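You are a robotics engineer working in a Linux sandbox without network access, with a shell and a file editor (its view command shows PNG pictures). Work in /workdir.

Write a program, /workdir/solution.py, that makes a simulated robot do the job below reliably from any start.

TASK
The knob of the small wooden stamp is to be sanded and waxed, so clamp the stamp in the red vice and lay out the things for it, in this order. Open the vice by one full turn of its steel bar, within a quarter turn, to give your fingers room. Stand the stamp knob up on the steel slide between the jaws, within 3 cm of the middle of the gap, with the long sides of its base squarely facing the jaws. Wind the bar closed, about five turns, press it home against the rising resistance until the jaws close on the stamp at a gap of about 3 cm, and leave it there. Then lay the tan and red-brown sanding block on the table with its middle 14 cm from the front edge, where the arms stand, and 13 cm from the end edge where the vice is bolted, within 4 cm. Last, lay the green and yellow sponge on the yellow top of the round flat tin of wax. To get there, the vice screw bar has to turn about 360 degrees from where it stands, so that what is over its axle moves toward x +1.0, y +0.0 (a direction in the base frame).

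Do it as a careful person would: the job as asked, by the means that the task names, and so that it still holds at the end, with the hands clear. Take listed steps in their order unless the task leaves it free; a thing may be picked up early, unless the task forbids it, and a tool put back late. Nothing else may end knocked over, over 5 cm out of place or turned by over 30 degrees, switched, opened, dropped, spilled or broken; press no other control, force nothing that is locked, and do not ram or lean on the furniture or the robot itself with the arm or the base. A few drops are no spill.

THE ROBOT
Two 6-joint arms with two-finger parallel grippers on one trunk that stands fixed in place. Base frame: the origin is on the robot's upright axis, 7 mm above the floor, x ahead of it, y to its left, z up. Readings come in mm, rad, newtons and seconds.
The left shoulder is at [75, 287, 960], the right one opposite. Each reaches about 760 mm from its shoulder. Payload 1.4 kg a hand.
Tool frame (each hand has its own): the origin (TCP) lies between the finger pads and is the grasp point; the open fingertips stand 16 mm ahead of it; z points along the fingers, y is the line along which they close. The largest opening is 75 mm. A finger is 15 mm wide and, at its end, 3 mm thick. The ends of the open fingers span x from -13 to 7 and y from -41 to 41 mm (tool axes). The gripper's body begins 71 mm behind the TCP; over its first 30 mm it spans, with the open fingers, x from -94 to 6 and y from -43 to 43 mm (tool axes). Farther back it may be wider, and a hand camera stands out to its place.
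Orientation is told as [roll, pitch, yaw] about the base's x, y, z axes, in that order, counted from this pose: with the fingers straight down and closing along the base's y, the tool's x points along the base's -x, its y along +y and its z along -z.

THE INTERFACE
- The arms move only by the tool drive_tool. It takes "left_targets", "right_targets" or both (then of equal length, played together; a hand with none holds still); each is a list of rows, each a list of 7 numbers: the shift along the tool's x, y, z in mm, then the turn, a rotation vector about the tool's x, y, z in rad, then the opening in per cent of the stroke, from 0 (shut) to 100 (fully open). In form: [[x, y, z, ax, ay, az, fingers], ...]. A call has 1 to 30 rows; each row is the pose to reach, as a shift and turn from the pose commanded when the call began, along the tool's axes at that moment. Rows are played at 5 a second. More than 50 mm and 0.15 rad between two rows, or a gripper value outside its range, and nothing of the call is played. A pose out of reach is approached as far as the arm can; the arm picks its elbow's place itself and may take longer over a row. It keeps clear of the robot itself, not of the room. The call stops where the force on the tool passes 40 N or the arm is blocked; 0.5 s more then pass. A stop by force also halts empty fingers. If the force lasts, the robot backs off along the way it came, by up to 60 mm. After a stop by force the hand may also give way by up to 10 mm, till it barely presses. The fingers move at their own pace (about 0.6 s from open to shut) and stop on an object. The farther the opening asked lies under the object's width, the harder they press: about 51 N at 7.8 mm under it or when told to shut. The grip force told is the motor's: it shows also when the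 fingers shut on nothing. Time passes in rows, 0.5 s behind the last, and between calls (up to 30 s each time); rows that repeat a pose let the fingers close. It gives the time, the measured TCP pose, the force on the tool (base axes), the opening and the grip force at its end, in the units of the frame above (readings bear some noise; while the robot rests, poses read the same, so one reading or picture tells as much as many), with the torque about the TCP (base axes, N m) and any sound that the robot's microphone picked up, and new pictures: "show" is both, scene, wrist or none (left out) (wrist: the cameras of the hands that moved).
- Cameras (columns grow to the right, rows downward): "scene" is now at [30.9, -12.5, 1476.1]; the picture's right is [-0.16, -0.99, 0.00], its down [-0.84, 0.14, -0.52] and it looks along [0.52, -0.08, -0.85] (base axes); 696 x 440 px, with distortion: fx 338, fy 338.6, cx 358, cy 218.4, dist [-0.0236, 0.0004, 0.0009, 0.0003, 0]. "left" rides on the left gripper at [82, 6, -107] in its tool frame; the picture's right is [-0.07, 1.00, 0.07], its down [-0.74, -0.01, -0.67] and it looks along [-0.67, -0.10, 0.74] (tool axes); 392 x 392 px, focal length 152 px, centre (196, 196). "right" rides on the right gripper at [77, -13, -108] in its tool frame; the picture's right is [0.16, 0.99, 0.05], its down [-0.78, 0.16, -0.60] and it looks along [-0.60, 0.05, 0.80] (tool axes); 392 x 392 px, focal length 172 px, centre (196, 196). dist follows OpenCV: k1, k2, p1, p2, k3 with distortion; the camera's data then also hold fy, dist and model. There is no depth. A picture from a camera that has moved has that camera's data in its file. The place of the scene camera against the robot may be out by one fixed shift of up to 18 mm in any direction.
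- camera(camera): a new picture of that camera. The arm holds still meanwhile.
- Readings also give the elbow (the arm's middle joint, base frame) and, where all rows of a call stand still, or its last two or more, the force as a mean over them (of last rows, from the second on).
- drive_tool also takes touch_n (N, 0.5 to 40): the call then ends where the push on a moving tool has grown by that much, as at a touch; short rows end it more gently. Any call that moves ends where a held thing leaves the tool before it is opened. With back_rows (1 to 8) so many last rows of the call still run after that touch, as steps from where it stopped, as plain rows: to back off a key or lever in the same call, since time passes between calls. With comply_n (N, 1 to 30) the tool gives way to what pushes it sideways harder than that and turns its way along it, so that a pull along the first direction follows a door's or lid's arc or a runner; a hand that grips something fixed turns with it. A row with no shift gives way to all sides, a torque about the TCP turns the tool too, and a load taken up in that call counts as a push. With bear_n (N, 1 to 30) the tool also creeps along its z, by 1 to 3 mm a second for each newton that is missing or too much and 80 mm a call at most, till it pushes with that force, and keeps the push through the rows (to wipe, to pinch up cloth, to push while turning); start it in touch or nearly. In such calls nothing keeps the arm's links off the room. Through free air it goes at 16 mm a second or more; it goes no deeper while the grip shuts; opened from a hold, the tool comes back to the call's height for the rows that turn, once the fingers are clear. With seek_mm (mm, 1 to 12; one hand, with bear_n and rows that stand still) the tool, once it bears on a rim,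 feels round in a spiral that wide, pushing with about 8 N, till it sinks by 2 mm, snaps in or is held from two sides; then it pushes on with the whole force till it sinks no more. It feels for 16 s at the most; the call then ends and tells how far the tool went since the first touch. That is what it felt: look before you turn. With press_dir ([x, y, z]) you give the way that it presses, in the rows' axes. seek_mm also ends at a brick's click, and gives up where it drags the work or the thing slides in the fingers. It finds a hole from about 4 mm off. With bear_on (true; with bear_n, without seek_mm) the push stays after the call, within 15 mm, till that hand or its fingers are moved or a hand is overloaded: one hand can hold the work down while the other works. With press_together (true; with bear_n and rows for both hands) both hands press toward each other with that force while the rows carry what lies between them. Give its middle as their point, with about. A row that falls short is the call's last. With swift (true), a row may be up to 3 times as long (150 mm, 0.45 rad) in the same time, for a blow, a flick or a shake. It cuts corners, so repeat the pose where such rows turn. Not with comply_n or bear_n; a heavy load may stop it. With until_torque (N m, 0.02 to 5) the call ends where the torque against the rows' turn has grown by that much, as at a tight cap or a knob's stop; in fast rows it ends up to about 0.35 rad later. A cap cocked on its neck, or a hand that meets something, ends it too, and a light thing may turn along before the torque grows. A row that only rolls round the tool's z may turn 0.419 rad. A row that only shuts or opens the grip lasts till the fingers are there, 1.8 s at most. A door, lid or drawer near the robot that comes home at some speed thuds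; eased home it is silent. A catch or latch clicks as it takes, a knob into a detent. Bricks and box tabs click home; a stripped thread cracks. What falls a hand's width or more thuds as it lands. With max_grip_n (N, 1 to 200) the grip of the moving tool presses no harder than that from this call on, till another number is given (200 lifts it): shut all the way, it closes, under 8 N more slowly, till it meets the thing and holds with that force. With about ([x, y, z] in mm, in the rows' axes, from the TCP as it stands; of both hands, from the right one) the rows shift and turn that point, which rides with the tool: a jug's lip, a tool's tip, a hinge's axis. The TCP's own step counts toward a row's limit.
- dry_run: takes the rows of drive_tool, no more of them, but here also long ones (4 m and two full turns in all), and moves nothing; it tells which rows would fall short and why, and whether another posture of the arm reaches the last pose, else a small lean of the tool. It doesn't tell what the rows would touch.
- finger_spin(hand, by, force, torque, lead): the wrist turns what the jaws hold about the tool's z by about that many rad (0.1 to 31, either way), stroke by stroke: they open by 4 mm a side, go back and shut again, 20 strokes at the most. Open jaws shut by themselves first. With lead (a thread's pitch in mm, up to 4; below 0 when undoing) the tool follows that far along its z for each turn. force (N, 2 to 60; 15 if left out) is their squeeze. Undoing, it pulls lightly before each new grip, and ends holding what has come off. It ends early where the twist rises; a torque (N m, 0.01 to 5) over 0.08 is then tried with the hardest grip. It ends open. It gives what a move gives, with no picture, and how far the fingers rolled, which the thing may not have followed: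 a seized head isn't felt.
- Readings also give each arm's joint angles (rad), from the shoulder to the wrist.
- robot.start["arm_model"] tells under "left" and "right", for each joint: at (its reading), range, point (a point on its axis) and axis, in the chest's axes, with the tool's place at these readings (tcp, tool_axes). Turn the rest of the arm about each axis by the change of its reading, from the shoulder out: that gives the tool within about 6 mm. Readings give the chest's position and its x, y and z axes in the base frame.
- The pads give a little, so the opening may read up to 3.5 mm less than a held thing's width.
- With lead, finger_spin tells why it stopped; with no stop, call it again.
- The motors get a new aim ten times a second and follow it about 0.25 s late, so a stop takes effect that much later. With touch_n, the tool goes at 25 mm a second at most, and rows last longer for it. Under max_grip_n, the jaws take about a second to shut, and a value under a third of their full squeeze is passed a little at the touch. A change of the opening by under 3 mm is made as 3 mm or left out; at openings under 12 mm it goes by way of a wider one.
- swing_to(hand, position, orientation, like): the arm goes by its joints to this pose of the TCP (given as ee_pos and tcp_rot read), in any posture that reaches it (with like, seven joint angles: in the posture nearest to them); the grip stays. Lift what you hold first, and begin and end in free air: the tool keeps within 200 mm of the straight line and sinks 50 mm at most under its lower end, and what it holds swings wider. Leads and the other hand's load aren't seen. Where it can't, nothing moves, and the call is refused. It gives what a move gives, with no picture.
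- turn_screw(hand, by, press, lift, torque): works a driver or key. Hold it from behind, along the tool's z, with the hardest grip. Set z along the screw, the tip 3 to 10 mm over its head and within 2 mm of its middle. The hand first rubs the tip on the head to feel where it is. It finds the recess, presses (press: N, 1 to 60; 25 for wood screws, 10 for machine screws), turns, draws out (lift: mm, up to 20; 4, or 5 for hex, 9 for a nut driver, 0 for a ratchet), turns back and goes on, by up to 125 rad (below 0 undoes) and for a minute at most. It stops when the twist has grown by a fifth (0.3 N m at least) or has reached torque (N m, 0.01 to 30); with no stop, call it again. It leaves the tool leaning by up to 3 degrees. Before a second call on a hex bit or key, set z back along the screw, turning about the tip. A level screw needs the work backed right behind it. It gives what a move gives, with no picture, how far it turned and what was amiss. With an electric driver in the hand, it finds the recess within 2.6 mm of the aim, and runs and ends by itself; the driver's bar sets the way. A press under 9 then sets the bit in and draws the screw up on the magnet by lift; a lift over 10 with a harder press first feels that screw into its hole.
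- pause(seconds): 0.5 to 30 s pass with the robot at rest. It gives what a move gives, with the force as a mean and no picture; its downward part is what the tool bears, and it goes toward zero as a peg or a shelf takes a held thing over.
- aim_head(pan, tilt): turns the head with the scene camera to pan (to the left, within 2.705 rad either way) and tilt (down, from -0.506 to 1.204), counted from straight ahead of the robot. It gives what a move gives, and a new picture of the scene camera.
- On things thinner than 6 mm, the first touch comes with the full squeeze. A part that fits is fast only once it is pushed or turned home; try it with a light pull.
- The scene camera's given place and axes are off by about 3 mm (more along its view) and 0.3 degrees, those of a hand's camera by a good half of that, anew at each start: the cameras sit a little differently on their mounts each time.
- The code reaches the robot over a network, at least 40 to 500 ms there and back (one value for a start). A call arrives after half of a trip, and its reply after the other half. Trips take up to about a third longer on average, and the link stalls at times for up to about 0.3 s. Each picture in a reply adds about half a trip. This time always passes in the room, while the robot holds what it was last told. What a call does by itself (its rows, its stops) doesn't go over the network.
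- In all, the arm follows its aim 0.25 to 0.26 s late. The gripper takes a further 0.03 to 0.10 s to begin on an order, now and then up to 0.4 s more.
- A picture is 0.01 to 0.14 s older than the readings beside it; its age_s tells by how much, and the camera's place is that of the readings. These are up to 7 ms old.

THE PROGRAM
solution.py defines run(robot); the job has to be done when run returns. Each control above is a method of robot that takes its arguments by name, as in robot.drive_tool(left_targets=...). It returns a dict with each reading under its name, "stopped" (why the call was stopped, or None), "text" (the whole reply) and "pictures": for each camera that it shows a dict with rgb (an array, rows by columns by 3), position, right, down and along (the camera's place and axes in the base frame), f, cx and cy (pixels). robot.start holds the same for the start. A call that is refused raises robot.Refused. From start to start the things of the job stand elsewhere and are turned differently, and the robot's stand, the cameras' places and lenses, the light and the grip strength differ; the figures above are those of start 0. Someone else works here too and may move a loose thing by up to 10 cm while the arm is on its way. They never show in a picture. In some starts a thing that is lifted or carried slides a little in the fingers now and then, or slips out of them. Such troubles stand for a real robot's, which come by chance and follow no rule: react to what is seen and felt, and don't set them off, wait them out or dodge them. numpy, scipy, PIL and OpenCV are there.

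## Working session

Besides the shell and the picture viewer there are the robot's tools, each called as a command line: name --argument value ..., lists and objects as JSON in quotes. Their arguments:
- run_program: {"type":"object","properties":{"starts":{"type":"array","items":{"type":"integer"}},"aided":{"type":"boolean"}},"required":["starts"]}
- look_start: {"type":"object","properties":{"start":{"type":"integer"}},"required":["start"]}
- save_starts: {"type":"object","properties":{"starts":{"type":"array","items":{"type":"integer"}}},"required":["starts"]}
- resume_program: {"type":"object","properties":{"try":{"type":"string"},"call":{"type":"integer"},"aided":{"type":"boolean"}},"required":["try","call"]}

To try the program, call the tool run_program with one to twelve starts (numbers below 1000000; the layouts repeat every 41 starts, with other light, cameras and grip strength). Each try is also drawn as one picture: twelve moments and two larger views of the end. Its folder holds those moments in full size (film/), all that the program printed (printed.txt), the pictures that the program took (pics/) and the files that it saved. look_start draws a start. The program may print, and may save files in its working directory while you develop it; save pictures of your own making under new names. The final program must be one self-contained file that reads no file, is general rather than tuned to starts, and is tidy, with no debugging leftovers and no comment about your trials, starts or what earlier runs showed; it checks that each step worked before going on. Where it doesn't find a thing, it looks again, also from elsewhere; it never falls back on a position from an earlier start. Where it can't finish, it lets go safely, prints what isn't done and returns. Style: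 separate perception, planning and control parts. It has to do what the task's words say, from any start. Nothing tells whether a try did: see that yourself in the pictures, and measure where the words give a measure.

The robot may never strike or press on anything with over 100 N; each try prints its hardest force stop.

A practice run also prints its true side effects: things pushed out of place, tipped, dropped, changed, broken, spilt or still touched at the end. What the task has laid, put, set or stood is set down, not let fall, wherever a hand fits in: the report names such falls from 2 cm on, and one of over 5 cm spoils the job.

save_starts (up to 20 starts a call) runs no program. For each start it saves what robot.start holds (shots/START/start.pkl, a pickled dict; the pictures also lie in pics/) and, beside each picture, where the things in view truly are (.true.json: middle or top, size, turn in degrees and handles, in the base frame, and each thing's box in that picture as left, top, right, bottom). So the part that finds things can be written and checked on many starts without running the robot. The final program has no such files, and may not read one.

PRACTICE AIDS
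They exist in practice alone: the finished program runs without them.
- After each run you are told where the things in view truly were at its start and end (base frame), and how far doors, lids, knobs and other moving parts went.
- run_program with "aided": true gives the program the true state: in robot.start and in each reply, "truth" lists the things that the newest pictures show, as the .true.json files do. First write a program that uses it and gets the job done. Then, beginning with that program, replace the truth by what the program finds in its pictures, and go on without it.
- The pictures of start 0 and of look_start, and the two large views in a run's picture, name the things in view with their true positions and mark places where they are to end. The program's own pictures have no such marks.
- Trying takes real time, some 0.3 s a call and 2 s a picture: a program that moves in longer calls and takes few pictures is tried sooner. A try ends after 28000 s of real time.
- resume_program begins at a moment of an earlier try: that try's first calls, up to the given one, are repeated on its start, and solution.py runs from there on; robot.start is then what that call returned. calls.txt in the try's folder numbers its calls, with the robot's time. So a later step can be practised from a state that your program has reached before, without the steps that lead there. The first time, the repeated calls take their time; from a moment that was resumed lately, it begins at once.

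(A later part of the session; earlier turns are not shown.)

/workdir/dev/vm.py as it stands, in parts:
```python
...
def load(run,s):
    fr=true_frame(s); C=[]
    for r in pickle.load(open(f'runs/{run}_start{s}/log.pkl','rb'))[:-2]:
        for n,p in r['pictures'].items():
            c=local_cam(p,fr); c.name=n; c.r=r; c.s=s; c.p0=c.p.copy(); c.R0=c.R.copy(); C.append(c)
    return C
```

```bash
cd /workdir && cat dev/src/10_geometry.py dev/src/20_shapes.py
```

```text
"""Clamp the stamp in the vice, then lay out the sanding block and the sponge.

Parts: geometry, shapes, perception, planning, control, and the job itself.
Lengths are in mm and angles in rad, in the base frame unless said otherwise.
"""
import copy
import itertools
import math
from dataclasses import dataclass, field, replace

import cv2
import numpy as np
from scipy.optimize import least_squares
from scipy.spatial import ConvexHull
from scipy.spatial.transform import Rotation


class Failure(Exception):
    """A step of the job can't be done."""


# ======================================================================================
# Geometry
# ======================================================================================

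DEG = math.pi / 180
UP = np.array([0.0, 0.0, 1.0])
FINGERS_DOWN = np.diag([-1.0, 1.0, -1.0])
norm = np.linalg.norm


def unit(v):
    return np.asarray(v, float) / norm(v)


def rot(vector):
    return cv2.Rodrigues(np.asarray(vector, float))[0]


def rotvec(R):
    return Rotation.from_matrix(R).as_rotvec()


def level(heading):
    """The horizontal unit vector with this heading."""
    return np.array([math.cos(heading), math.sin(heading), 0.0])


def heading_of(v):
    return math.atan2(v[1], v[0])


def wrap(angle, period=2 * math.pi):
    return (angle + period / 2) % period - period / 2


def tool_axes(heading, lean, roll=0.0):
    """Axes of a tool that leans from straight down toward a heading, rolled about itself."""
    return rot(UP * heading) @ rot([0, -lean, 0]) @ FINGERS_DOWN @ rot(UP * roll)


class Kinematics:
    """One arm. Joints: heading, shoulder, elbow, wrist pitch, wrist yaw, roll.

    Joint angles are always the motors' readings. `offset` and `shift`, found by
    calibration, lead from them to where the arm truly is.
    """

    STUB, UPPER, FORE, BEND, WRIST, HAND, CRANK = 20.0, 264.0, 252.2, 0.2402, 74.0, 166.4, 44.0
    LOW = np.array([-2.58, -1.535, 0.3, -1.535, -1.535, -2.059])
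    HIGH = np.array([2.58, 2.059, 3.054, 1.535, 1.535, 2.059])

    def __init__(self, side):
        self.side = side
        self.sign = 1.0 if side == "left" else -1.0
        self.mount = np.array([60.0, 300.0 * self.sign, 960.0])
        self.offset = np.zeros(6)
        self.shift = np.zeros(3)

    def angles(self, reply):
        a, s = reply[self.side + "_joint angles"], self.sign
        return np.array([-s * a[0], a[1], a[3], a[4], s * (a[5] - math.pi / 2), -s * a[6]])

    def links(self, q):
        """Places of shoulder, elbow, both wrist joints and the TCP, and the tool's axes."""
        q = q + self.offset
        out = level(q[0])
        pitch = q[1] + q[2] + q[3]
        points = [self.mount + self.shift + self.STUB * out]
        for length, a in ((self.UPPER, q[1]), (self.FORE, q[1] + q[2] - self.BEND),
                          (self.WRIST, pitch)):
            points.append(points[-1] + length * (math.sin(a) * out + math.cos(a) * UP))
        R = rot(UP * q[0]) @ rot([0, pitch, 0]) @ rot([-q[4], 0, 0]) @ rot(UP * q[5])
        points.append(points[-1] + R @ [self.CRANK, 0, self.HAND])
        return np.array(points), R

    def pose(self, q):
        points, R = self.links(q)
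        return points[-1], R

    def solve(self, p, R):
        """Joint angles for a tool pose, and the reach that is left over (mm)."""
        z = R[:, 2]
        wrist = p - self.HAND * z - self.CRANK * R[:, 0] - self.mount - self.shift
        heading = heading_of(wrist)
        out = level(heading)
        yaw = math.asin(max(-1.0, min(1.0, z[1] * out[0] - z[0] * out[1])))
        pitch = math.atan2(z @ out, z[2]) % (2 * math.pi)
        r = wrist @ out - self.STUB - self.WRIST * math.sin(pitch)
        h = wrist[2] - self.WRIST * math.cos(pitch)
        a, b, span = self.UPPER, self.FORE, math.hypot(r, h)
        bend = math.acos(max(-1.0, min(0.99, (span ** 2 - a * a - b * b) / (2 * a * b))))
        shoulder = math.atan2(r, h) - math.atan2(b * math.sin(bend), a + b * math.cos(bend))
        elbow = bend + self.BEND
        unrolled = out * math.cos(pitch) - UP * math.sin(pitch)
        roll = math.atan2(-unrolled @ R[:, 1], unrolled @ R[:, 0])
        q = np.array([heading, shoulder, elbow, pitch - shoulder - elbow, yaw, roll])
        return q - self.offset, a + b - span

    def reach(self, p, R, spare=10.0, margin=0.1):
        """Joint angles for a tool pose, or None if it isn't comfortably in range."""
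        q, left = self.solve(p, R)
        inside = (q > self.LOW + margin).all() and (q < self.HIGH - margin).all()
        return q if inside and left >= spare else None
# ======================================================================================
# Shapes: every thing is a list of convex parts, each given by its corners
# ======================================================================================

STROKE = 75.0                              # widest opening of the fingers
FINGERTIP = np.array([0.0, 0.0, 16.0])     # tool frame
HAND_CAMERA = np.array([83.0, 0.0, -110.0])


def box(xs, ys, zs):
    return np.array(list(itertools.product(xs, ys, zs)), float)


def prism(half_width, profile):
    return np.array([[x, y, z] for x in (-half_width, half_width) for y, z in profile], float)


def ring(radius, n):
    a = np.arange(n) * 2 * math.pi / n
    return radius * np.stack([np.cos(a), np.sin(a)], 1)


def lathe(profile, n=16):
    return np.array([[x, y, z] for radius, z in profile for x, y in ring(radius, n)])


def rod(a, b, radius, n=10):
    a, b = np.asarray(a, float), np.asarray(b, float)
    rim = ring(radius, n) @ np.linalg.svd((b - a)[None])[2][1:]
    return np.vstack([a + rim, b + rim])


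def hand_parts(p, R, opening):
    """The two fingers and the gripper's body, a little oversize."""
    finger = np.vstack([box((-14, 8), (-2, 4), (18,)), box((-84, 9), (-2, 31), (-50, -71))])
    finger[:, 1] += opening / 2
    parts = finger, finger * [1, -1, 1], box((-94, 9), (-52, 52), (-190, -66))
    return [p + part @ R.T for part in parts]


@dataclass
class Vice:
    """The vice, whose frame also serves the table it is bolted to.

    Its axes: u along the jaws, away from the table's front edge; v along the screw,
    from the bar toward the table; w up. The origin lies at table height under the
    fixed jaw's face. Local lengths are nominal; `scale` makes them true.
    """

    origin: np.ndarray
    yaw: float
    scale: float
    gap: float = 57.0       # between the jaws, nominal
    bar: float = 0.0        # how far the bar's front end is raised; raising it opens

    PITCH, AXLE, BAR_OUT, BAR_HALF = 6.0, 46.5, 72.3, 85.0
    SLIDE_TOP, JAW_TOP = 60.0, 124.0
    RED_PARTS = 6

    @property
    def axes(self):
        return rot(UP * self.yaw)

    @property
    def table_z(self):
        return self.origin[2]

    @property
    def hub(self):
        return self.world([0, -self.gap - self.BAR_OUT, self.AXLE])

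    def world(self, local):
        return self.origin + self.scale * np.asarray(local, float) @ self.axes.T

    def local(self, points):
        return (points - self.origin) @ self.axes / self.scale

    def spoke(self, angle):
        """The direction from the hub to a point raised by this angle from the front."""
        return self.axes @ [-math.cos(angle), 0, math.sin(angle)]

    def parts(self):
        """The red castings, then the steel: two jaw plates, slide, hub and bar."""
        g = -self.gap
        foot = [[su * (66 + x), middle + sv * y, w] for su in (-1, 1)
                for sv, middle in ((-1, 11.3), (1, 103.2))
                for x, y in ring(18.4, 12)[:4] for w in (0, 12.2)]
        local = [
            foot,
            prism(37.8, [(11, 12.2), (116.8, 12.2), (115.6, 66.4), (52.3, 76.4), (11, 76.4)]),
            prism(37.8, [(11, 76.4), (52.3, 76.4), (36.2, 124.6), (11, 124.6)]),
            box((-70.5, 70.5), (8.6, 25.6), (97.3, 123.6)),
            box((-70.5, 70.5), (g - 8.6, g - 25.6), (97.3, 123.6)),
            prism(35.4, [(g - 8.1, 29.8), (g - 55.5, 29.8), (g - 55.8, 65.4),
                         (g - 32.8, 124.3), (g - 8.1, 124.3)]),
            box((-70.5, 70.5), (0, 8.6), (101.3, 123.3)),
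            box((-70.5, 70.5), (g, g - 8.6), (101.3, 123.3)),
            box((-21.5, 21.5), (11, g - 8.1), (27.8, 59.2)),
            lathe([(14.2, g - 55.5), (14.2, g - 86)], 12)[:, [0, 2, 1]] + [0, 0, self.AXLE],
        ]
        arm = self.spoke(self.bar) * self.BAR_HALF * self.scale
        return [self.world(part) for part in local] + [rod(self.hub - arm, self.hub + arm, 4.5)]
```

```bash
cd /workdir && cat dev/src/30_vision.py dev/src/32_vice.py
```

```text
# ======================================================================================
# Perception: cameras and the fitting of shapes to coloured outlines
# ======================================================================================

class View:
    """A picture, its camera's pose and lens, and the robot's parts that may block it."""

    def __init__(self, picture):
        self.rgb = np.asarray(picture["rgb"]).astype(np.float32)
        self.p = np.array(picture["position"], float)
        u, _, vt = np.linalg.svd(np.array([picture[k] for k in ("right", "down", "along")]).T)
        self.R = u @ vt
        self.f = np.array([picture["f"], picture.get("fy", picture["f"])], float)
        self.centre = np.array([picture["cx"], picture["cy"]], float) - 0.5
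        self.dist = np.array(picture.get("dist", np.zeros(5)), float)
        self.size = np.array(self.rgb.shape[1::-1])
        self.blockers = []
        self.scores = {}

    def distort(self, xy):
        if not self.dist.any():
            return xy
        k1, k2, p1, p2, k3 = self.dist
        x, y = xy[..., 0], xy[..., 1]
        r2 = np.minimum(x * x + y * y, 4.0)
        k = 1 + r2 * (k1 + r2 * (k2 + r2 * k3))
        return np.stack([x * k + 2 * p1 * x * y + p2 * (r2 + 2 * x * x),
                         y * k + p1 * (r2 + 2 * y * y) + 2 * p2 * x * y], -1)

    def project(self, points):
        c = (np.asarray(points, float) - self.p) @ self.R
        return self.distort(c[..., :2] / np.maximum(c[..., 2:], 5.0)) * self.f + self.centre

    def rays(self, pixels):
        target = (np.asarray(pixels, float) - self.centre) / self.f
        xy = target.copy()
        for _ in range(5):
            xy += target - self.distort(xy)
        d = np.concatenate([xy, np.ones_like(xy[..., :1])], -1) @ self.R.T
        return d / norm(d, axis=-1, keepdims=True)

    def at_height(self, pixels, z):
        d = self.rays(pixels)
        return self.p + d * (z - self.p[2]) / np.minimum(d[..., 2:], -1e-3)

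    def frames(self, points, border=5):
        px = self.project(points)
        ahead = (points - self.p) @ self.R[:, 2] > 10
        return ahead & (px > border).all(-1) & (px < self.size - 1 - border).all(-1)

    def score(self, colour):
        """How well each pixel matches a colour, from 0 to 1."""
        if colour not in self.scores:
            channels = np.moveaxis(cv2.GaussianBlur(self.rgb, (0, 0), 0.7), -1, 0)
            self.scores[colour] = colour(*channels).astype(np.float32)
        return self.scores[colour]


def ramp(x, low, high):
    return np.clip((x - low) / (high - low), 0, 1)


def sample(image, pixels):
    px = np.asarray(pixels, np.float32)
    return cv2.remap(image, px[..., 0], px[..., 1], cv2.INTER_LINEAR,
                     borderMode=cv2.BORDER_REPLICATE)


def first_hit(origin, rays, parts):
    """For each ray, the index of the convex part that it meets first, or -1."""
    nearest, which = np.full(len(rays), np.inf), np.full(len(rays), -1)
    for i, part in enumerate(parts):
        planes = np.unique(np.round(ConvexHull(part).equations, 7), axis=0)
        slope, height = rays @ planes[:, :3].T, planes[:, :3] @ origin + planes[:, 3]
        t = -height / np.where(np.abs(slope) < 1e-12, 1e-12, slope)
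        enter = np.where(slope < 0, t, 0).max(1)
        leave = np.where(slope >= 0, t, np.inf).min(1)
        hit = (enter < leave) & (enter < nearest)
        nearest[hit], which[hit] = enter[hit], i
    return which


def silhouette(view, parts):
    mask = np.zeros(view.rgb.shape[:2], np.uint8)
    for part in parts:
        px = np.clip(view.project(part), -2000, 2000) * 8
        cv2.fillConvexPoly(mask, cv2.convexHull(px.astype(np.int32)), 1, shift=3)
    return mask


def outline(view, parts, coloured, blockers):
    """Points where the first `coloured` parts border on anything else in a view.

    Returns them as weights on the parts' corners, with their outward picture normals.
    """
    corners = np.vstack(parts)
    px = view.project(corners)
    weights, normals, start = [], [], 0
    for part in parts:
        own = px[start:start + len(part)].astype(np.float32)
        hull = start + cv2.convexHull(own, returnPoints=False).ravel()
        start += len(part)
        for a, b in zip(hull, np.roll(hull, -1)):
            dx, dy = px[b] - px[a]
            length = math.hypot(dx, dy)
            n = min(int(length / 2.5 + 0.7), 50)
            for t in (np.arange(n) + 0.5) / max(n, 1):
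                weights.append(np.zeros(len(corners)))
                weights[-1][[a, b]] = 1 - t, t
                normals.append([dy / length, -dx / length])
    weights, normals = np.reshape(weights, (-1, len(corners))), np.reshape(normals, (-1, 2))
    points = weights @ corners
    probes = view.project(points) + np.array([-1.5, -0.05, 0.05, 1.5])[:, None, None] * normals
    kinds = np.array([1] * coloured + [0] * (len(parts) - coloured) + [2] * len(blockers) + [0])
    hits = first_hit(view.p, view.rays(probes.reshape(-1, 2)), [*parts, *blockers])
    deep, inner, outer, beyond = kinds[hits].reshape(4, -1)
    keep = (deep == inner) & (outer == beyond) & (inner + outer == 1) & view.frames(points)
    return weights[keep], (normals * np.where(inner == 1, 1, -1)[:, None])[keep]


def find_edges(view, colour, pixels, normals, reach):
    """Where the colour ends along each normal, and whether it does so clearly."""
    steps = np.arange(-reach - 2, reach + 2.01, 0.5)
    line = sample(view.score(colour), pixels[:, None] + steps[:, None] * normals[:, None])
    total = np.cumsum(np.pad(line, ((0, 0), (1, 0))), 1)
    i = np.arange(4, len(steps) - 4)
    fall = (total[:, i] - total[:, i - 4] - total[:, i + 5] + total[:, i + 1]) / 4
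    best = np.argmax(fall * (1 - 0.4 * (steps[i] / reach) ** 2), 1)
    at = steps[i][best]
    for _ in range(2):
        across = (at[:, None] + np.linspace(-2, 2, 21))[..., None] * normals[:, None]
        rgb = sample(view.rgb, pixels[:, None] + across)
        rgb -= rgb[:, -3:].mean(1, keepdims=True)
        step = rgb[:, :3].mean(1, keepdims=True)
        inside = np.clip((rgb * step).sum(2) / ((step * step).sum(2) + 1e-6), 0, 1)
        at = at + np.clip((inside.mean(1) - 0.5) * 4.2, -0.8, 0.8)
    return pixels + at[:, None] * normals, fall[np.arange(len(best)), best] > 0.3


@dataclass
class Fit:
    x: np.ndarray
    covariance: np.ndarray = None
    matched: int = 0        # outline points that lie on an edge of the colour
    quality: float = 0.0    # their share of the visible outline


def fit_shape(views, shape, coloured, colour, start, spread, reaches, blockers=()):
    """Adjust the parameters of `shape(x)` until its outline follows the colour's edges."""
    start = np.asarray(start, float)
    x = start
    for reach in reaches:
        parts = shape(x)
        edges, visible = [], 0
        for view in views:
            weights, normals = outline(view, parts, coloured, [*view.blockers, *blockers])
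            if len(weights):
                pixels = view.project(weights @ np.vstack(parts))
                found, clear = find_edges(view, colour, pixels, normals, reach)
                edges.append((view, weights[clear], found[clear], normals[clear]))
                visible += len(weights)
        if visible < 8:
            return Fit(x)

        def misfit(y):
            corners = np.vstack(shape(y))
            off = [((v.project(w @ corners) - e) * n).sum(1) for v, w, e, n in edges]
            return np.concatenate(off)

        for _ in range(4):
            off = misfit(x)
            J = np.stack([(misfit(x + d) - off) * 1e3 for d in np.diag(spread) * 1e-3], 1)
            trust = 1 / (1 + (off / (reach / 3)) ** 2)
            normal = J.T * trust @ J + np.eye(len(x))
            x = x - spread * np.linalg.solve(normal, J.T @ (trust * off) + (x - start) / spread)
    matched = int((np.abs(misfit(x)) < 1.0).sum())
    return Fit(x, np.linalg.inv(normal) * np.outer(spread, spread), matched, matched / visible)


def best_shift(view, parts, colour, reach):
    """The picture shift that best lays the parts over the colour, and the overlap's worth."""
    mask = silhouette(view, parts)
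    x, y, w, h = cv2.boundingRect(mask)
    if w == 0:
        return np.zeros(2), 0.0
    gain = (view.score(colour) - 0.4) * (1 - silhouette(view, view.blockers))
    window = np.pad(gain, reach)[y:y + h + 2 * reach, x:x + w + 2 * reach]
    worth = cv2.matchTemplate(window, mask[y:y + h, x:x + w].astype(np.float32), cv2.TM_CCORR)
    _, best, _, place = cv2.minMaxLoc(worth)
    return np.array(place, float) - reach, best
# ======================================================================================
# Perception: the vice, and the calibration of cameras and arms against it
# ======================================================================================

def vice_red(r, g, b):
    return ramp((r - g - np.abs(g - b)) / (r + 12), 0.2, 0.45)


def bench_height(scale):
    """A first guess only: the whole workplace, heights included, has the vice's scale."""
    return 786.0 * scale - 7.0


def find_vice(view):
    """Search a picture of the head camera for the vice; None if it isn't there."""
    red = cv2.morphologyEx((view.score(vice_red) > 0.7).astype(np.uint8), cv2.MORPH_OPEN,
                           np.ones((3, 3), np.uint8))
    _, _, stats, centres = cv2.connectedComponentsWithStats(red)
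    areas = stats[1:, cv2.CC_STAT_AREA]
    best, best_quality = None, 0.6
    for blob in [i + 1 for i in np.argsort(-areas)[:4] if areas[i] > 200]:
        guesses = []
        for yaw, scale in itertools.product(np.arange(-90, 91, 10) * DEG, (0.93, 0.98, 1.03, 1.07)):
            vice = Vice(np.zeros(3), yaw, scale)
            body = vice.world([0, 55, 50])
            vice.origin = view.at_height(centres[blob], bench_height(scale) + body[2]) - body
            shift, worth = best_shift(view, vice.parts()[:Vice.RED_PARTS], vice_red, 14)
            vice.origin = view.at_height(view.project(vice.origin) + shift, vice.table_z)
            guesses.append((worth, vice))
        guess = max(guesses, key=lambda g: g[0])[1]

        def placed(x):
            return Vice(np.array([x[0], x[1], bench_height(x[3])]), *x[2:])

        fit = fit_shape([view], lambda x: placed(x).parts()[:-1], Vice.RED_PARTS, vice_red,
                        [*guess.origin[:2], guess.yaw, guess.scale, guess.gap],
                        [30, 30, 0.3, 0.05, 20], (7, 5, 3, 2))
        if fit.quality > best_quality and fit.matched > 60:
            best, best_quality = placed(fit.x), fit.quality
        if best_quality > 0.8:
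            break
    return best


@dataclass
class Sighting:
    """The vice's pose in a camera's own frame, in nominal lengths."""

    place: np.ndarray
    axes: np.ndarray
    covariance: np.ndarray
    gap: float
    gap_error: float
    quality: float

    PIVOT = np.array([0.0, 0.0, 60.0])

    def camera(self, vice):
        """The pose that this gives the camera in the base frame."""
        R = vice.axes @ self.axes.T
        return vice.world(self.PIVOT) - R @ self.place * vice.scale, R


def sight_vice(view, vice, rough=False, gap_spread=3.0, blockers=()):
    """Fit the vice freely to one view; `rough` says that the view's pose may be far off."""
    pivot = vice.world(Sighting.PIVOT)
    start = np.array([0, 0, 0, 0, 0, 0, vice.gap], float)
    if rough:
        shift, _ = best_shift(view, vice.parts()[:Vice.RED_PARTS], vice_red, 40)
        px = view.project(pivot)
        turn = np.cross(view.rays(px), view.rays(px + shift))
        start[:6] = *(np.cross(turn, pivot - view.p) @ view.R), *(turn @ view.R)

    def shape(x):
        turn, place = rot(view.R @ x[3:6]), pivot + view.R @ x[:3]
        return [place + (part - pivot) @ turn.T for part in replace(vice, gap=x[6]).parts()[:-1]]

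    spread = [15] * 3 + [0.08] * 3 if rough else [4] * 3 + [0.02] * 3
    fit = fit_shape([view], shape, Vice.RED_PARTS, vice_red, start, spread + [gap_spread],
                    (12, 9, 6, 4, 3, 2) if rough else (6, 4, 2), [vice.parts()[-1], *blockers])
    if fit.quality < 0.55 or fit.matched < 40:
        return None
    place = ((pivot - view.p) @ view.R + fit.x[:3]) / vice.scale
    return Sighting(place, rot(fit.x[3:6]) @ view.R.T @ vice.axes, fit.covariance[:6, :6],
                    fit.x[6], math.sqrt(fit.covariance[6, 6]), fit.quality)


def find_bar(views, vice):
    """The bar's angle (it repeats every half turn) and how clearly it stands out."""
    angles = np.arange(-90, 90, 2) * DEG
    radii = np.r_[-78:-20:4, 22:80:4] * vice.scale
    spokes = np.array([vice.spoke(a) for a in angles])[:, None]
    points = vice.hub + radii[:, None] * spokes
    evidence, counted = np.zeros(len(angles)), np.full(len(angles), 10.0)
    for view in views:
        sight = points - view.p
        side = np.cross(sight, spokes)
        side /= norm(side, axis=-1, keepdims=True)
        px = view.project(points)
        half = view.project(points + 4.0 * side) - px
        width = norm(half, axis=-1, keepdims=True) + 1e-6
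        rgb = np.log(cv2.GaussianBlur(view.rgb, (0, 0), 0.6) + 15)
        inner, outer = half * np.maximum(1 - 1.2 / width, 0), half * (1 + 1.8 / width)
        sides = [norm(sample(rgb, px + s * inner) - sample(rgb, px + s * outer), axis=-1)
                 for s in (-1, 1)]
        behind = vice.local(view.p)[1] > vice.local(vice.hub)[1]
        parts = vice.parts()[:-1]
        cover = silhouette(view, view.blockers + (parts if behind else parts[-1:]))
        seen = view.frames(points) & (sample(cover, px) == 0)
        evidence += (np.minimum(np.minimum(*sides), 0.6) * seen).sum(1)
        counted += seen.sum(1)
    evidence /= counted
    best = np.argmax(evidence)
    others = np.abs(wrap(angles - angles[best], math.pi)) > 20 * DEG
    return angles[best], evidence[best] / (evidence[others].max() + 1e-6)


class Calibration:
    """Joint estimate of the vice's pose, the head camera's error and the arms' errors."""

    HEAD_SPREAD = [5.0] * 3 + [0.004] * 3
    ARM_SPREAD = [0.025, 0.035, 0.06, 0.06, 0.05, 0.05] + [2.0, 2.0, 4.0] + [1.5] * 3 + [0.003] * 3

    def __init__(self, arms):
        self.arms = arms
        self.spread = np.array([40, 40, 40, 0.1, 0.05] + self.HEAD_SPREAD + 2 * self.ARM_SPREAD)
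        self.x = np.zeros(len(self.spread))
        self.records = []

    def errors(self, camera):
        return self.x[{"scene": slice(5, 11), "left": slice(11, 26), "right": slice(26, 41)}[camera]]

    def mounting(self, camera, reply):
        """The camera's pose as it is read: for a hand's camera, in the tool frame."""
        view = View(reply["pictures"][camera])
        if camera == "scene":
            return None, view.p, view.R
        p, R = read_pose(reply, camera)
        return self.arms[camera].angles(reply), (view.p - p) @ R, R.T @ view.R

    def camera_pose(self, camera, q, place, axes):
        error = self.errors(camera)[-6:]
        p, R = (np.zeros(3), np.eye(3)) if camera == "scene" else self.arms[camera].pose(q)
        return p + R @ (place + error[:3]), R @ axes @ rot(error[3:])

    def view(self, camera, reply):
        """The reply's picture, placed where its camera truly is."""
        view = View(reply["pictures"][camera])
        q, place, axes = self.mounting(camera, reply)
        view.p, view.R = self.camera_pose(camera, q, place, axes)
        if camera != "scene":
            view.blockers = hand_parts(*self.arms[camera].pose(q), reply[camera + "_gripper_width"])
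            return view
        for side, arm in self.arms.items():
            joints, R = arm.links(arm.angles(reply))
            view.blockers += hand_parts(joints[-1], R, reply[side + "_gripper_width"])
            view.blockers += [rod(a - 40 * unit(b - a), b + 40 * unit(b - a), 42)
                              for a, b in zip(joints[:3], joints[1:4])]
            view.blockers += [joints[-1] + box((0, 103), (-22, 22), (-130, -90)) @ R.T]
        view.blockers = [part for part in view.blockers if view.frames(part, -150).any()]
        return view

    def add(self, camera, reply, sighting, vice):
        """Take in one more sighting, and move `vice` and the arms' models to suit them all."""
        lever = np.vstack([np.cross(np.eye(3), sighting.place).T, np.eye(3)])
        wobble = 0.001 if camera == "scene" else 0.004
        covariance = sighting.covariance + np.diag([1, 1, 1, 0, 0, 0]) + wobble ** 2 * lever @ lever.T
        whiten = np.linalg.inv(np.linalg.cholesky(covariance))
        self.records.append((camera, self.mounting(camera, reply), sighting, whiten))
        before = np.array([*vice.origin, vice.yaw, vice.scale])

        def misfit(scaled):
            self.x = scaled * self.spread
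            pose = before + self.x[:5]
            vice.origin, vice.yaw, vice.scale = pose[:3], pose[3], pose[4]
            for side, arm in self.arms.items():
                arm.offset, arm.shift = self.errors(side)[:6], self.errors(side)[6:9]
            pivot, axes = vice.world(Sighting.PIVOT), vice.axes
            off = [scaled, [(vice.table_z - bench_height(vice.scale)) / 8.0]]
            for name, mounting, seen, weight in self.records:
                p, R = self.camera_pose(name, *mounting)
                turn = R.T @ axes @ seen.axes.T
                off.append(weight @ np.r_[(pivot - p) @ R / vice.scale - seen.place,
                                          (turn - turn.T)[[2, 0, 1], [1, 2, 0]] / 2])
            return np.concatenate(off)

        self.x[:5] = 0
        misfit(least_squares(misfit, self.x / self.spread, loss="soft_l1", f_scale=2.0,
                             max_nfev=25).x)


def read_pose(reply, side):
    """The tool's pose as the motors tell it."""
    R = Rotation.from_euler("xyz", reply[side + "_tcp_rot"]).as_matrix() @ FINGERS_DOWN
    return np.array(reply[side + "_ee_pos"], float), R
```

```bash
cd /workdir && cat dev/src/50_space.py dev/src/52_crank.py dev/src/70_arm.py dev/e5.py
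```

```text
# ======================================================================================
# Planning: free space and ways through it
# ======================================================================================

def hand_balls(opening):
    """Balls (x, y, z, radius) that cover the hand and its camera, in the tool frame."""
    half = opening / 2
    finger = np.array([(x, half + y, z, r) for x, y, z, r in [
        (5, 1.5, 14, 2), (-9, 1.5, 14, 2), (3, 4, 0, 4), (-21, 3, 0, 3),
        (0, 7, -20, 7), (-18, 7, -20, 7), (-38, 4, -20, 5), (-3, 10, -35, 10),
        (-6, 14, -55, 14), (-38, 14, -55, 14), (-70, 14, -58, 14)]])
    body = [(x, y, -80, 13) for x in (-6, -44, -82) for y in (-38, 0, 38)]
    body += [(-44, 0, -115, 32), (-44, 0, -165, 40), (-95, 0, -165, 35), (25, 0, -112, 7),
             (50, 0, -112, 7), (*HAND_CAMERA, 22)]
    return np.vstack([finger, finger * [1, -1, 1, 1], body])


class Space:
    """The obstacles, as upright boxes."""

    def __init__(self, boxes=()):
        self.boxes = np.reshape(boxes, (-1, 7))     # middle, half sizes, yaw

    def __add__(self, other):
        return Space(np.vstack([self.boxes, other.boxes]))

    @staticmethod
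    def at_vice(vice, spans):
        """Boxes given by their spans along the vice's own axes."""
        return Space([[*vice.world(np.mean(s, 1)), *(np.ptp(s, 1) / 2 * vice.scale), vice.yaw]
                      for s in spans])

    def distances(self, points):
        d = points[:, None] - self.boxes[:, :3]
        c, s = np.cos(self.boxes[:, 6]), np.sin(self.boxes[:, 6])
        d = np.stack([c * d[..., 0] + s * d[..., 1], c * d[..., 1] - s * d[..., 0], d[..., 2]], -1)
        d = np.abs(d) - self.boxes[:, 3:6]
        return (norm(np.maximum(d, 0), axis=2) + np.minimum(d.max(2), 0)).min(1, initial=1e3)

    def hand_room(self, p, R, balls):
        return (self.distances(p + balls[:, :3] @ R.T) - balls[:, 3]).min()

    def arm_room(self, arm, q, balls):
        joints, R = arm.links(q)
        links = np.array([(joints[1] + joints[2]) / 2, joints[2]])
        return min(self.hand_room(joints[-1], R, balls), self.distances(links).min() - 42)


ROBOT_DECK = Space([[38, 0, 860, 128, 425, 36, 0]])


def vice_space(vice):
    """The vice, with all that its bar can sweep."""
    g = -vice.gap
    return Space.at_vice(vice, [
        [(-85, 85), (-7, 122), (0, 18)], [(-38, 38), (11, 117), (0, 76)],
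        [(-38, 38), (11, 48), (0, 124)], [(-71, 71), (0, 26), (98, 124)],
        [(-71, 71), (g - 26, g), (98, 124)], [(-36, 36), (g - 56, g - 8), (29, 124)],
        [(-22, 22), (g - 8, 11), (27, 60)], [(-85, 85), (g - 86, g - 66), (-39, 131)]])


def raised(arm, q, height):
    """A posture with the tool that much higher, drawn in or leaned as far as needed."""
    p, R = arm.pose(q)
    out = level(q[0])
    for back, lean in sorted(itertools.product((0, 20, 50, 90, -40), (0, 0.15, 0.3, 0.6)),
                             key=lambda c: abs(c[0]) + 200 * c[1]):
        found = arm.reach(p + height * UP - back * out, rot(np.cross(out, UP) * lean) @ R, 5, 0.03)
        if found is not None:
            return found
    return q


def plan_route(arm, start, goal, space, balls):
    """Postures to pass through, joint-wise straight, to get to a goal without touching."""
    def room(a, b):
        n = int(np.abs(b - a).max() / 0.04) + 2
        return min(space.arm_room(arm, q, balls) for q in np.linspace(a, b, n))

    ends = min(space.arm_room(arm, q, balls) for q in (start, goal))
    wanted = min(25.0, ends - 3.0)
    heights = sorted(itertools.product((0, 50, 110, 190), repeat=2), key=sum)
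    best, best_room = None, -np.inf
    for tucked, (first, last) in itertools.product((False, True), heights):
        route = [raised(arm, start, first)] if first else []
        if tucked:
            route += [np.array([q[0], 0.0, 1.4, 1.1, 0.0, 0.0]) for q in (start, goal)]
        route += [raised(arm, goal, last), goal] if last else [goal]
        least = min(room(a, b) for a, b in zip([start] + route, route))
        if least >= wanted:
            return route
        if least > best_room:
            best, best_room = route, least
    if best_room < min(5.0, ends - 8.0):
        raise Failure(f"the {arm.side} arm has no clear way")
    return best


def rest_posture(arm, work_heading):
    """Out of the head camera's view of the work, and clear of the other arm."""
    away = 1.2 + max(0.0, arm.sign * work_heading)
    return np.array([arm.sign * min(away, 2.3), 0.15, 1.3, 1.3, 0.0, 0.0])


def plan_vice_views(arm, vice, space, count):
    """Postures, as unlike as can be, from which the hand's camera sees the whole vice."""
    target, balls = vice.world([0, 0, 60]), hand_balls(0)
    found = []
    for bearing, dip, distance, turn, roll in itertools.product(
            np.arange(-70, 71, 20) * DEG, (25 * DEG, 42 * DEG, 60 * DEG), (210, 270, 340),
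            (-20 * DEG, 0, 20 * DEG), (-0.7, 0, 0.7)):
        R = tool_axes(vice.yaw + bearing + turn, math.pi / 2 - dip - 8 * DEG, roll)
        eye = target - distance * (level(vice.yaw + bearing) * math.cos(dip) - UP * math.sin(dip))
        q = arm.reach(eye - R @ HAND_CAMERA, R, 20, 0.25)
        sight = unit(target - eye) @ R
        if (q is not None and q[2] < 2.5 and -0.35 < sight[0] < 0.05
                and space.arm_room(arm, q, balls) > 55):
            found.append(q)
    if not found:
        raise Failure(f"the {arm.side} hand can't get a view of the vice")
    spots = np.array(found) * [3, 2, 2, 1, 1.5, 0.7]
    chosen = [np.argmin(norm(spots - spots.mean(0), axis=1))]
    while len(chosen) < min(count, len(found)):
        chosen.append(np.argmax(norm(spots[:, None] - spots[chosen], axis=2).min(1)))
    return [found[i] for i in chosen]
# ======================================================================================
# Planning: pushing the bar round with the shut fingers
# ======================================================================================

class Crank:
    """Fingertip poses about the vice's screw, told by angle, radius and depth.

    The depth is how far the fingertips reach past the middle of the bar. The hand
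    lies on its side, so that the fingers' steep backs do the pushing.
    """

    RADIUS, DEPTH, CLEAR = 58.0, 17.0, -32.0
    STEEPEST = 58 * DEG     # between the fingers and the bar's plane

    def __init__(self, arm, vice):
        self.arm, self.vice = arm, vice

    def posture(self, angle, depth, radius=RADIUS):
        """The posture that points as nearly along the screw as the arm's reach allows."""
        vice = self.vice
        crossing = vice.hub + vice.spoke(angle) * radius * vice.scale
        for slant in np.arange(self.STEEPEST, 15 * DEG, -1 * DEG):
            for lean in (88 * DEG, 82 * DEG, 76 * DEG, 70 * DEG):
                R = tool_axes(vice.yaw + slant, lean, math.pi / 2)
                tip = (crossing + R[:, 2] * self.DEPTH / math.sin(slant)
                       + vice.axes[:, 1] * (depth - self.DEPTH))
                q = self.arm.reach(tip - R @ FINGERTIP, R, 14, 0.3)
                if q is not None and abs(q[4]) < 62 * DEG:
                    return q
        raise Failure("the bar is out of the arm's reach")

    def place(self, q):
        """Angle, radius and depth of the fingers in a posture."""
        vice = self.vice
        p, R = self.arm.pose(q)
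        tip, along = (p + R @ FINGERTIP - vice.hub) @ vice.axes, R[:, 2] @ vice.axes
        u, _, w = tip - along * self.DEPTH / along[1]
        return math.atan2(w, -u), math.hypot(u, w) / vice.scale, tip[1]
# ======================================================================================
# Control: one arm
# ======================================================================================

class Link:
    """The robot, and the newest of all that it has replied."""

    def __init__(self, robot):
        self.robot, self.reply = robot, robot.start

    def call(self, control, **arguments):
        self.reply = {**self.reply, **getattr(self.robot, control)(**arguments)}
        return self.reply


class Arm:
    """Drives a soft arm: keeps track of what it was told, and corrects by what it reads."""

    STIFFNESS = np.array([80, 80, 80, 10, 10, 10]) * 1e3    # N mm / rad

    def __init__(self, link, side):
        self.link, self.side = link, side
        self.model, self.motors = Kinematics(side), Kinematics(side)
        self.opening = STROKE
        self.adopt_reading()

    @property
    def q(self):
        return self.model.angles(self.link.reply)

    @property
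    def pose(self):
        return self.model.pose(self.q)

    @property
    def width(self):
        return self.link.reply[self.side + "_gripper_width"]

    def adopt_reading(self):
        self.aim, self.told = self.q, read_pose(self.link.reply, self.side)

    def resync(self):
        """In free air, command the pose that is believed to be commanded."""
        p, R = self.told
        turn = Rotation.from_matrix(R @ FINGERS_DOWN).as_euler("xyz")
        try:
            self.link.call("swing_to", hand=self.side, position=p.tolist(),
                           orientation=turn.tolist(),
                           like=list(self.link.reply[self.side + "_joint angles"]))
        except self.link.robot.Refused:
            self.adopt_reading()

    def play(self, postures, step=35.0, **options):
        """Pass through postures, `step` mm a row. False if the robot stopped short."""
        path, last = [], self.aim
        for q in postures:
            q = np.clip(q, self.model.LOW + 0.01, self.model.HIGH - 0.01)
            fine = [self.motors.pose(x) for x in np.linspace(last, q, 6)]
            rows = 5 * max(max(norm(b[0] - a[0]) / step, norm(rotvec(a[1].T @ b[1])) / 0.125)
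                           for a, b in zip(fine, fine[1:]))
            path += list(np.linspace(last, q, int(rows) + 2)[1:])
            last = q
        for i in range(0, len(path), 30):
            p0, R0 = self.told
            poses = [self.motors.pose(q) for q in path[i:i + 30]]
            rows = [np.r_[(p - p0) @ R0, rotvec(R0.T @ R), 100 * self.opening / STROKE].tolist()
                    for p, R in poses]
            reply = self.link.call("drive_tool", **{self.side + "_targets": rows}, **options)
            if reply["stopped"] or "as far as the arm can" in reply["text"]:
                print("DBG stop", reply["stopped"], [l for l in reply["text"].split("\n") if "as far as" in l])
                self.adopt_reading()
                return False
            self.aim, self.told = path[i:i + 30][-1], poses[-1]
        return True

    def grip(self, opening, force=200.0):
        self.opening = float(np.clip(opening, 0, STROKE))
        self.play([self.aim] * 4, max_grip_n=force)

    def settle(self, goal, tolerance=2.0, tries=4):
        """Lead the aim on until the arm, which trails it, has come to a posture."""
        p, R = self.model.pose(goal)
        for _ in range(tries):
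            if norm(self.pose[0] - p) < tolerance and np.abs(goal - self.q)[3:].max() < 0.02:
                break
            lead = np.clip(self.aim - self.q, -0.04, 0.04)
            self.play([goal + lead])
        return norm(self.pose[0] - p)

    def jacobian(self, q, point=FINGERTIP):
        def place(x):
            p, R = self.model.pose(x)
            return p + R @ point
        return np.stack([(place(q + d) - place(q)) * 1e4 for d in np.eye(6) * 1e-4], 1)
import pickle
np.set_printoptions(suppress=True,precision=1,linewidth=200)
def TT(r): return {x['name']:x for x in r.get('truth',[])}
def run(robot):
    link=Link(robot); arms={s:Arm(link,s) for s in('left','right')}; cal=Calibration({s:a.model for s,a in arms.items()})
    pan=robot.start['head pan, tilt'][0]; log=[]
    for a in arms.values():
        a.resync(); a.opening=0; a.play([raised(a.model,a.aim,max(10,1000-a.pose[0][2])),rest_posture(a.model,pan)])
    r=link.call('camera',camera='scene'); vice=find_vice(cal.view('scene',r))
    d=vice.world([-130,150,0])-r['pictures']['scene']['position']; pan=heading_of(d)
    r=link.call('aim_head',pan=pan,tilt=math.atan2(-d[2],norm(d[:2]))); log.append(r)
    cal.add('scene',r,sight_vice(cal.view('scene',r),vice),vice)
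    def space(): return vice_space(vice)+ROBOT_DECK+Space.at_vice(vice,[[(-380,1000),(-10,2000),(-60,0)],[(-250,150),(-10,600),(0,80)],[(150,1000),(-10,2000),(0,300)]])
    def go(a,q): a.play(plan_route(a.model,a.aim,q,space(),hand_balls(a.opening)))
    views=[]
    for s,n in(('left',4),('right',5)):
        a=arms[s]
        for q in plan_vice_views(a.model,vice,space(),n):
            go(a,q); r=link.call('camera',camera=s); log.append(r); g=sight_vice(cal.view(s,r),vice,True)
            if g: cal.add(s,r,g,vice); views.append((s,r))
            print(s,g and round(g.quality,2),end=' ')
        if s=='left': go(a,rest_posture(a.model,pan))
    vice.gap=float(np.median([x[2].gap for x in cal.records]))
    vice.bar,c=find_bar([cal.view(*x) for x in views],vice); print('bar',vice.bar/DEG,c,'gap',vice.gap,'hub err',vice.hub-TT(r)['vice screw bar']['centre'])
    A=arms['right']; K=Crank(A.model,vice)
    def now(): return TT(link.reply).get('vice screw bar',{}).get('now',0)
    def stroke(sense,turn,verbose):
        a0=vice.bar-sense*33*DEG; a1=vice.bar+sense*(turn-13*DEG); g0=vice.gap
        an=K.place(A.q)[0]
        A.play([K.posture(x,K.CLEAR) for x in np.linspace(an,a0,5)[1:]]); A.settle(K.posture(a0,K.CLEAR),4)
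        r=link.call('camera',camera='right'); log.append(r); v=cal.view('right',r); g=sight_vice(v,vice)
        if g: print('sight q %.2f gap %.1f+-%.1f true %.1f'%(g.quality,g.gap,g.gap_error,now()/60),g.camera(vice)[0]-v.p,np.array(find_bar([v],vice))/[DEG,1],wrap(now(),180)); cal.add('right',r,g,vice)
        lead=A.aim-A.q
        A.play([K.posture(a0,K.DEPTH)+lead],step=15)
        for i in range(30):
            an,rad,dep=K.place(A.q); lead=A.aim-A.q
            J=A.jacobian(A.q); F=np.linalg.lstsq(J.T/A.STIFFNESS[:,None],lead,rcond=None)[0]
            if verbose: print('  %4.0f r%3.0f d%3.0f bar %6.1f'%(an/DEG,rad,dep,wrap(now()-an/DEG,180)),'lead',lead/DEG,'Ftrv',np.array([F@vice.spoke(an+sense*np.pi/2),F@vice.spoke(an),F@vice.axes[:,1]]))
            data.append((A.q,A.aim,link.reply['right_wrist_force'],link.reply['right_torque']))
            left=sense*(a1-an)
            if left<5*DEG: break
            an+=sense*min(left,18*DEG)
            vice.gap=g0+sense*max(0,sense*(an-vice.bar))*6/2/np.pi
            A.play([K.posture(an,K.DEPTH)+lead],step=12)
        vice.gap=g0+sense*turn*6/2/np.pi; vice.bar+=sense*(turn-np.pi)
        A.play([K.posture(an-sense*12*DEG,K.DEPTH),K.posture(an-sense*12*DEG,K.CLEAR)],step=20)
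        print('after',now(),wrap(now()-vice.bar/DEG,180),A.q/DEG)
    data=[]
    go(A,K.posture(-50*DEG,-60))
    try:
        stroke(1,135*DEG,0); stroke(1,np.pi,1); stroke(1,45*DEG,0)
        vice.bar+=np.pi
        stroke(-1,95*DEG,0); stroke(-1,np.pi,1); stroke(-1,np.pi,0)
    finally: pickle.dump((log,data),open('log.pkl','wb'))
```

```bash
cd /workdir && cat dev/tab.py dev/mont.py dev/vm.py; ls shots/0 shots/0/pics; cat shots/0/pics/*scene.true.json | python3 -c "
import json,sys
for x in json.load(sys.stdin): print(x)" 2>&1 | head -40
```

```text
import json,glob,pickle,sys
def truth(s):
    T={}
    for c in ['left','right','scene']:
        for t in json.load(open(f'shots/{s}/pics/000_{c}.true.json'))['things']:
            T[t['name']]=t
    return T
if __name__=='__main__':
  S=sorted(int(x.split('/')[1]) for x in glob.glob('shots/*'))
  names=set()
  for s in S: names|=set(truth(s))
  print(names)
  for n in sorted(names):
    print('==',n)
    for s in S:
        t=truth(s).get(n)
        if t: print(s,' '.join(f'{v}'.replace('.0','').replace(' ','') if k!='axis' else str(v) for k,v in t.items() if k not in('name','box','moves','shut_open','handles','corners')))
import cv2,sys,numpy as np
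def mont(ims,cols,out,scale=1):
    ims=[cv2.imread(i) if isinstance(i,str) else i for i in ims]
    h=max(i.shape[0] for i in ims); w=max(i.shape[1] for i in ims)
    rows=-(-len(ims)//cols); M=np.zeros((h*rows,w*cols,3),np.uint8)
    for k,i in enumerate(ims): M[k//cols*h:k//cols*h+i.shape[0],k%cols*w:k%cols*w+i.shape[1]]=i
    if scale!=1: M=cv2.resize(M,None,fx=scale,fy=scale,interpolation=cv2.INTER_CUBIC if scale>1 else cv2.INTER_AREA)
    cv2.imwrite(out,M)
if __name__=='__main__':
    ims=[cv2.imread(f) for f in sys.argv[3:]]
    ims=[i[::-1,::-1] if i.shape[:2]==(392,392) else i for i in ims]
    mont(ims,int(sys.argv[1]),'pics/m.png',float(sys.argv[2]))
from solid import *
from tab import truth
import pickle,json,os
D0=dict(bu=55,bv0=10,bv1=125,bw=12,br=15,fu=28,fv0=12,fv1=112,fv2=108,aw=68,nv=60,nw=72,tv=35,tw=100,ju=50,jv=20,jw0=80,jw1=100,pv=5,pw0=80,pw1=101,
 mu=28,mv0=12,mv1=42,mw0=25,mk=70,mtv=32,mtw=100,su=16,sw0=32,sw1=63,hr=12,hl=28,bl=75,rr=4.5,mv2=42)
if os.path.exists('dev/vice.json'): D0.update(json.load(open('dev/vice.json')))
def vice(D,g=56.67,phi=0):
    d=type('d',(),D)
    arc=np.radians([0,30,60,90])
    base=np.array([[su*(d.bu-d.br+d.br*np.cos(a)),vc+sv*d.br*np.sin(a),w] for su in(-1,1) for sv,vc in((-1,d.bv0+d.br),(1,d.bv1-d.br)) for a in arc for w in (0,d.bw)])
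    e=np.array([-np.cos(phi),0,np.sin(phi)])*d.bl; h=np.array([0,-g-71.6,46])
    parts=[base,prism(d.fu,[(d.fv0,d.bw),(d.fv1,d.bw),(d.fv2,d.aw),(d.nv,d.nw),(d.fv0,d.nw)]),prism(d.fu,[(d.fv0,d.nw),(d.nv,d.nw),(d.tv,d.tw),(d.fv0,d.tw)]),
      box((-d.ju,d.ju),(d.pv,d.jv),(d.jw0,d.jw1)),box((-d.ju,d.ju),(-g-d.pv,-g-d.jv),(d.jw0,d.jw1)),
      prism(d.mu,[(-g-d.mv0,d.mw0),(-g-d.mv1,d.mw0),(-g-d.mv2,d.mk),(-g-d.mtv,d.mtw),(-g-d.mv0,d.mtw)]),
      box((-d.ju,d.ju),(0,d.pv),(d.pw0,d.pw1)),box((-d.ju,d.ju),(-g,-g-d.pv),(d.pw0,d.pw1)),
      box((-d.su,d.su),(d.fv0,-g-d.mv0),(d.sw0,d.sw1)),rod((0,-g-d.mv1,46),(0,-g-55.4-d.hl,46),d.hr),rod(h-e,h+e,d.rr,8)]
    return parts,[1]*6+[0]*5
def true_frame(s):
    T=truth(s%41); sc=T['vice jaw']['now']/56.667; yaw=np.arctan2(*(np.array(T['right front corner of the table']['top'])-T['vice screw bar']['pivot'])[1::-1])-np.arctan2(335,-234.7)
    R=rot([0,0,yaw]); o=np.array(T['vice screw bar']['pivot'])-sc*R@[0,-112.07,46]
    return o,R,sc
def local_cam(pic,fr):
    c=Camera(pic); o,R,sc=fr; c.p=(c.p-o)@R/sc; c.R=R.T@c.R; c.score=redness(c.rgb); return c
def moved(c,x,pivot=np.array([0,0,60.])):
    import copy; k=copy.copy(c); Q=rot(x[3:6]/100); k.R=Q@c.R; k.p=pivot+Q@(c.p-pivot)+x[:3]; return k
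def coarse(c,parts,col):
    m=np.zeros(c.score.shape,np.float32)
    for P,k in zip(parts,col):
        if k: cv2.fillConvexPoly(m,cv2.convexHull(np.clip(c.project(P),-3000,3000).astype(np.int32)),1)
    S=np.pad(c.score-.4,30); r=cv2.matchTemplate(S,m,cv2.TM_CCORR); y,x=np.unravel_index(r.argmax(),r.shape)
    p0=np.argwhere(m>0).mean(0)[::-1]; a,b=c.rays(p0),c.rays(p0+[x-30,y-30]); c.R=rot(np.cross(b,a))@c.R
def track(c,parts,col,reaches=(8,6,4,3,2)):
    V=np.vstack(parts)
    for reach in reaches:
        A,B,T,N,px=outline(c,parts,col); e,ok=find_edges(c,c.score,px,N,reach); X=(V[A]*(1-T)+V[B]*T)[ok]
        f=lambda x:np.r_[((moved(c,x).project(X)-e[ok])*N[ok]).sum(1),x*.05]
        r=least_squares(f,np.zeros(6),loss='cauchy',f_scale=reach/4); c=moved(c,r.x)
    c.q=(ok.mean(),np.median(np.abs(r.fun[:-6])))
    return c
def draw(c,parts,col,size=650):
    px=c.project(np.vstack(parts)); h,w=c.rgb.shape[:2]
    lo=np.clip(px.min(0)-10,0,[w,h]).astype(int); hi=np.clip(px.max(0)+10,0,[w,h]).astype(int); z=size/(hi-lo).max()
    im=cv2.resize((255*(c.rgb[lo[1]:hi[1],lo[0]:hi[0],::-1]/255.)**.7).astype(np.uint8),None,fx=z,fy=z,interpolation=cv2.INTER_CUBIC)
    for cc,k in (([1-x for x in col],(255,255,0)),(col,(0,255,0))):
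        for p in outline(c,parts,cc,spacing=10/z)[4]: cv2.circle(im,tuple(np.round((p-lo+.5)*z-.5).astype(int)),1,k,-1)
    return im[::-1,::-1] if h==w else im
def load(run,s):
    fr=true_frame(s); C=[]
    for r in pickle.load(open(f'runs/{run}_start{s}/log.pkl','rb'))[:-2]:
        for n,p in r['pictures'].items():
            c=local_cam(p,fr); c.name=n; c.r=r; c.s=s; c.p0=c.p.copy(); c.R0=c.R.copy(); C.append(c)
    return C
shots/0:
pics
start.pkl

shots/0/pics:
000_left.json
000_left.png
000_left.true.json
000_right.json
000_right.png
000_right.true.json
000_scene.json
000_scene.png
000_scene.true.json
time_s
things
```

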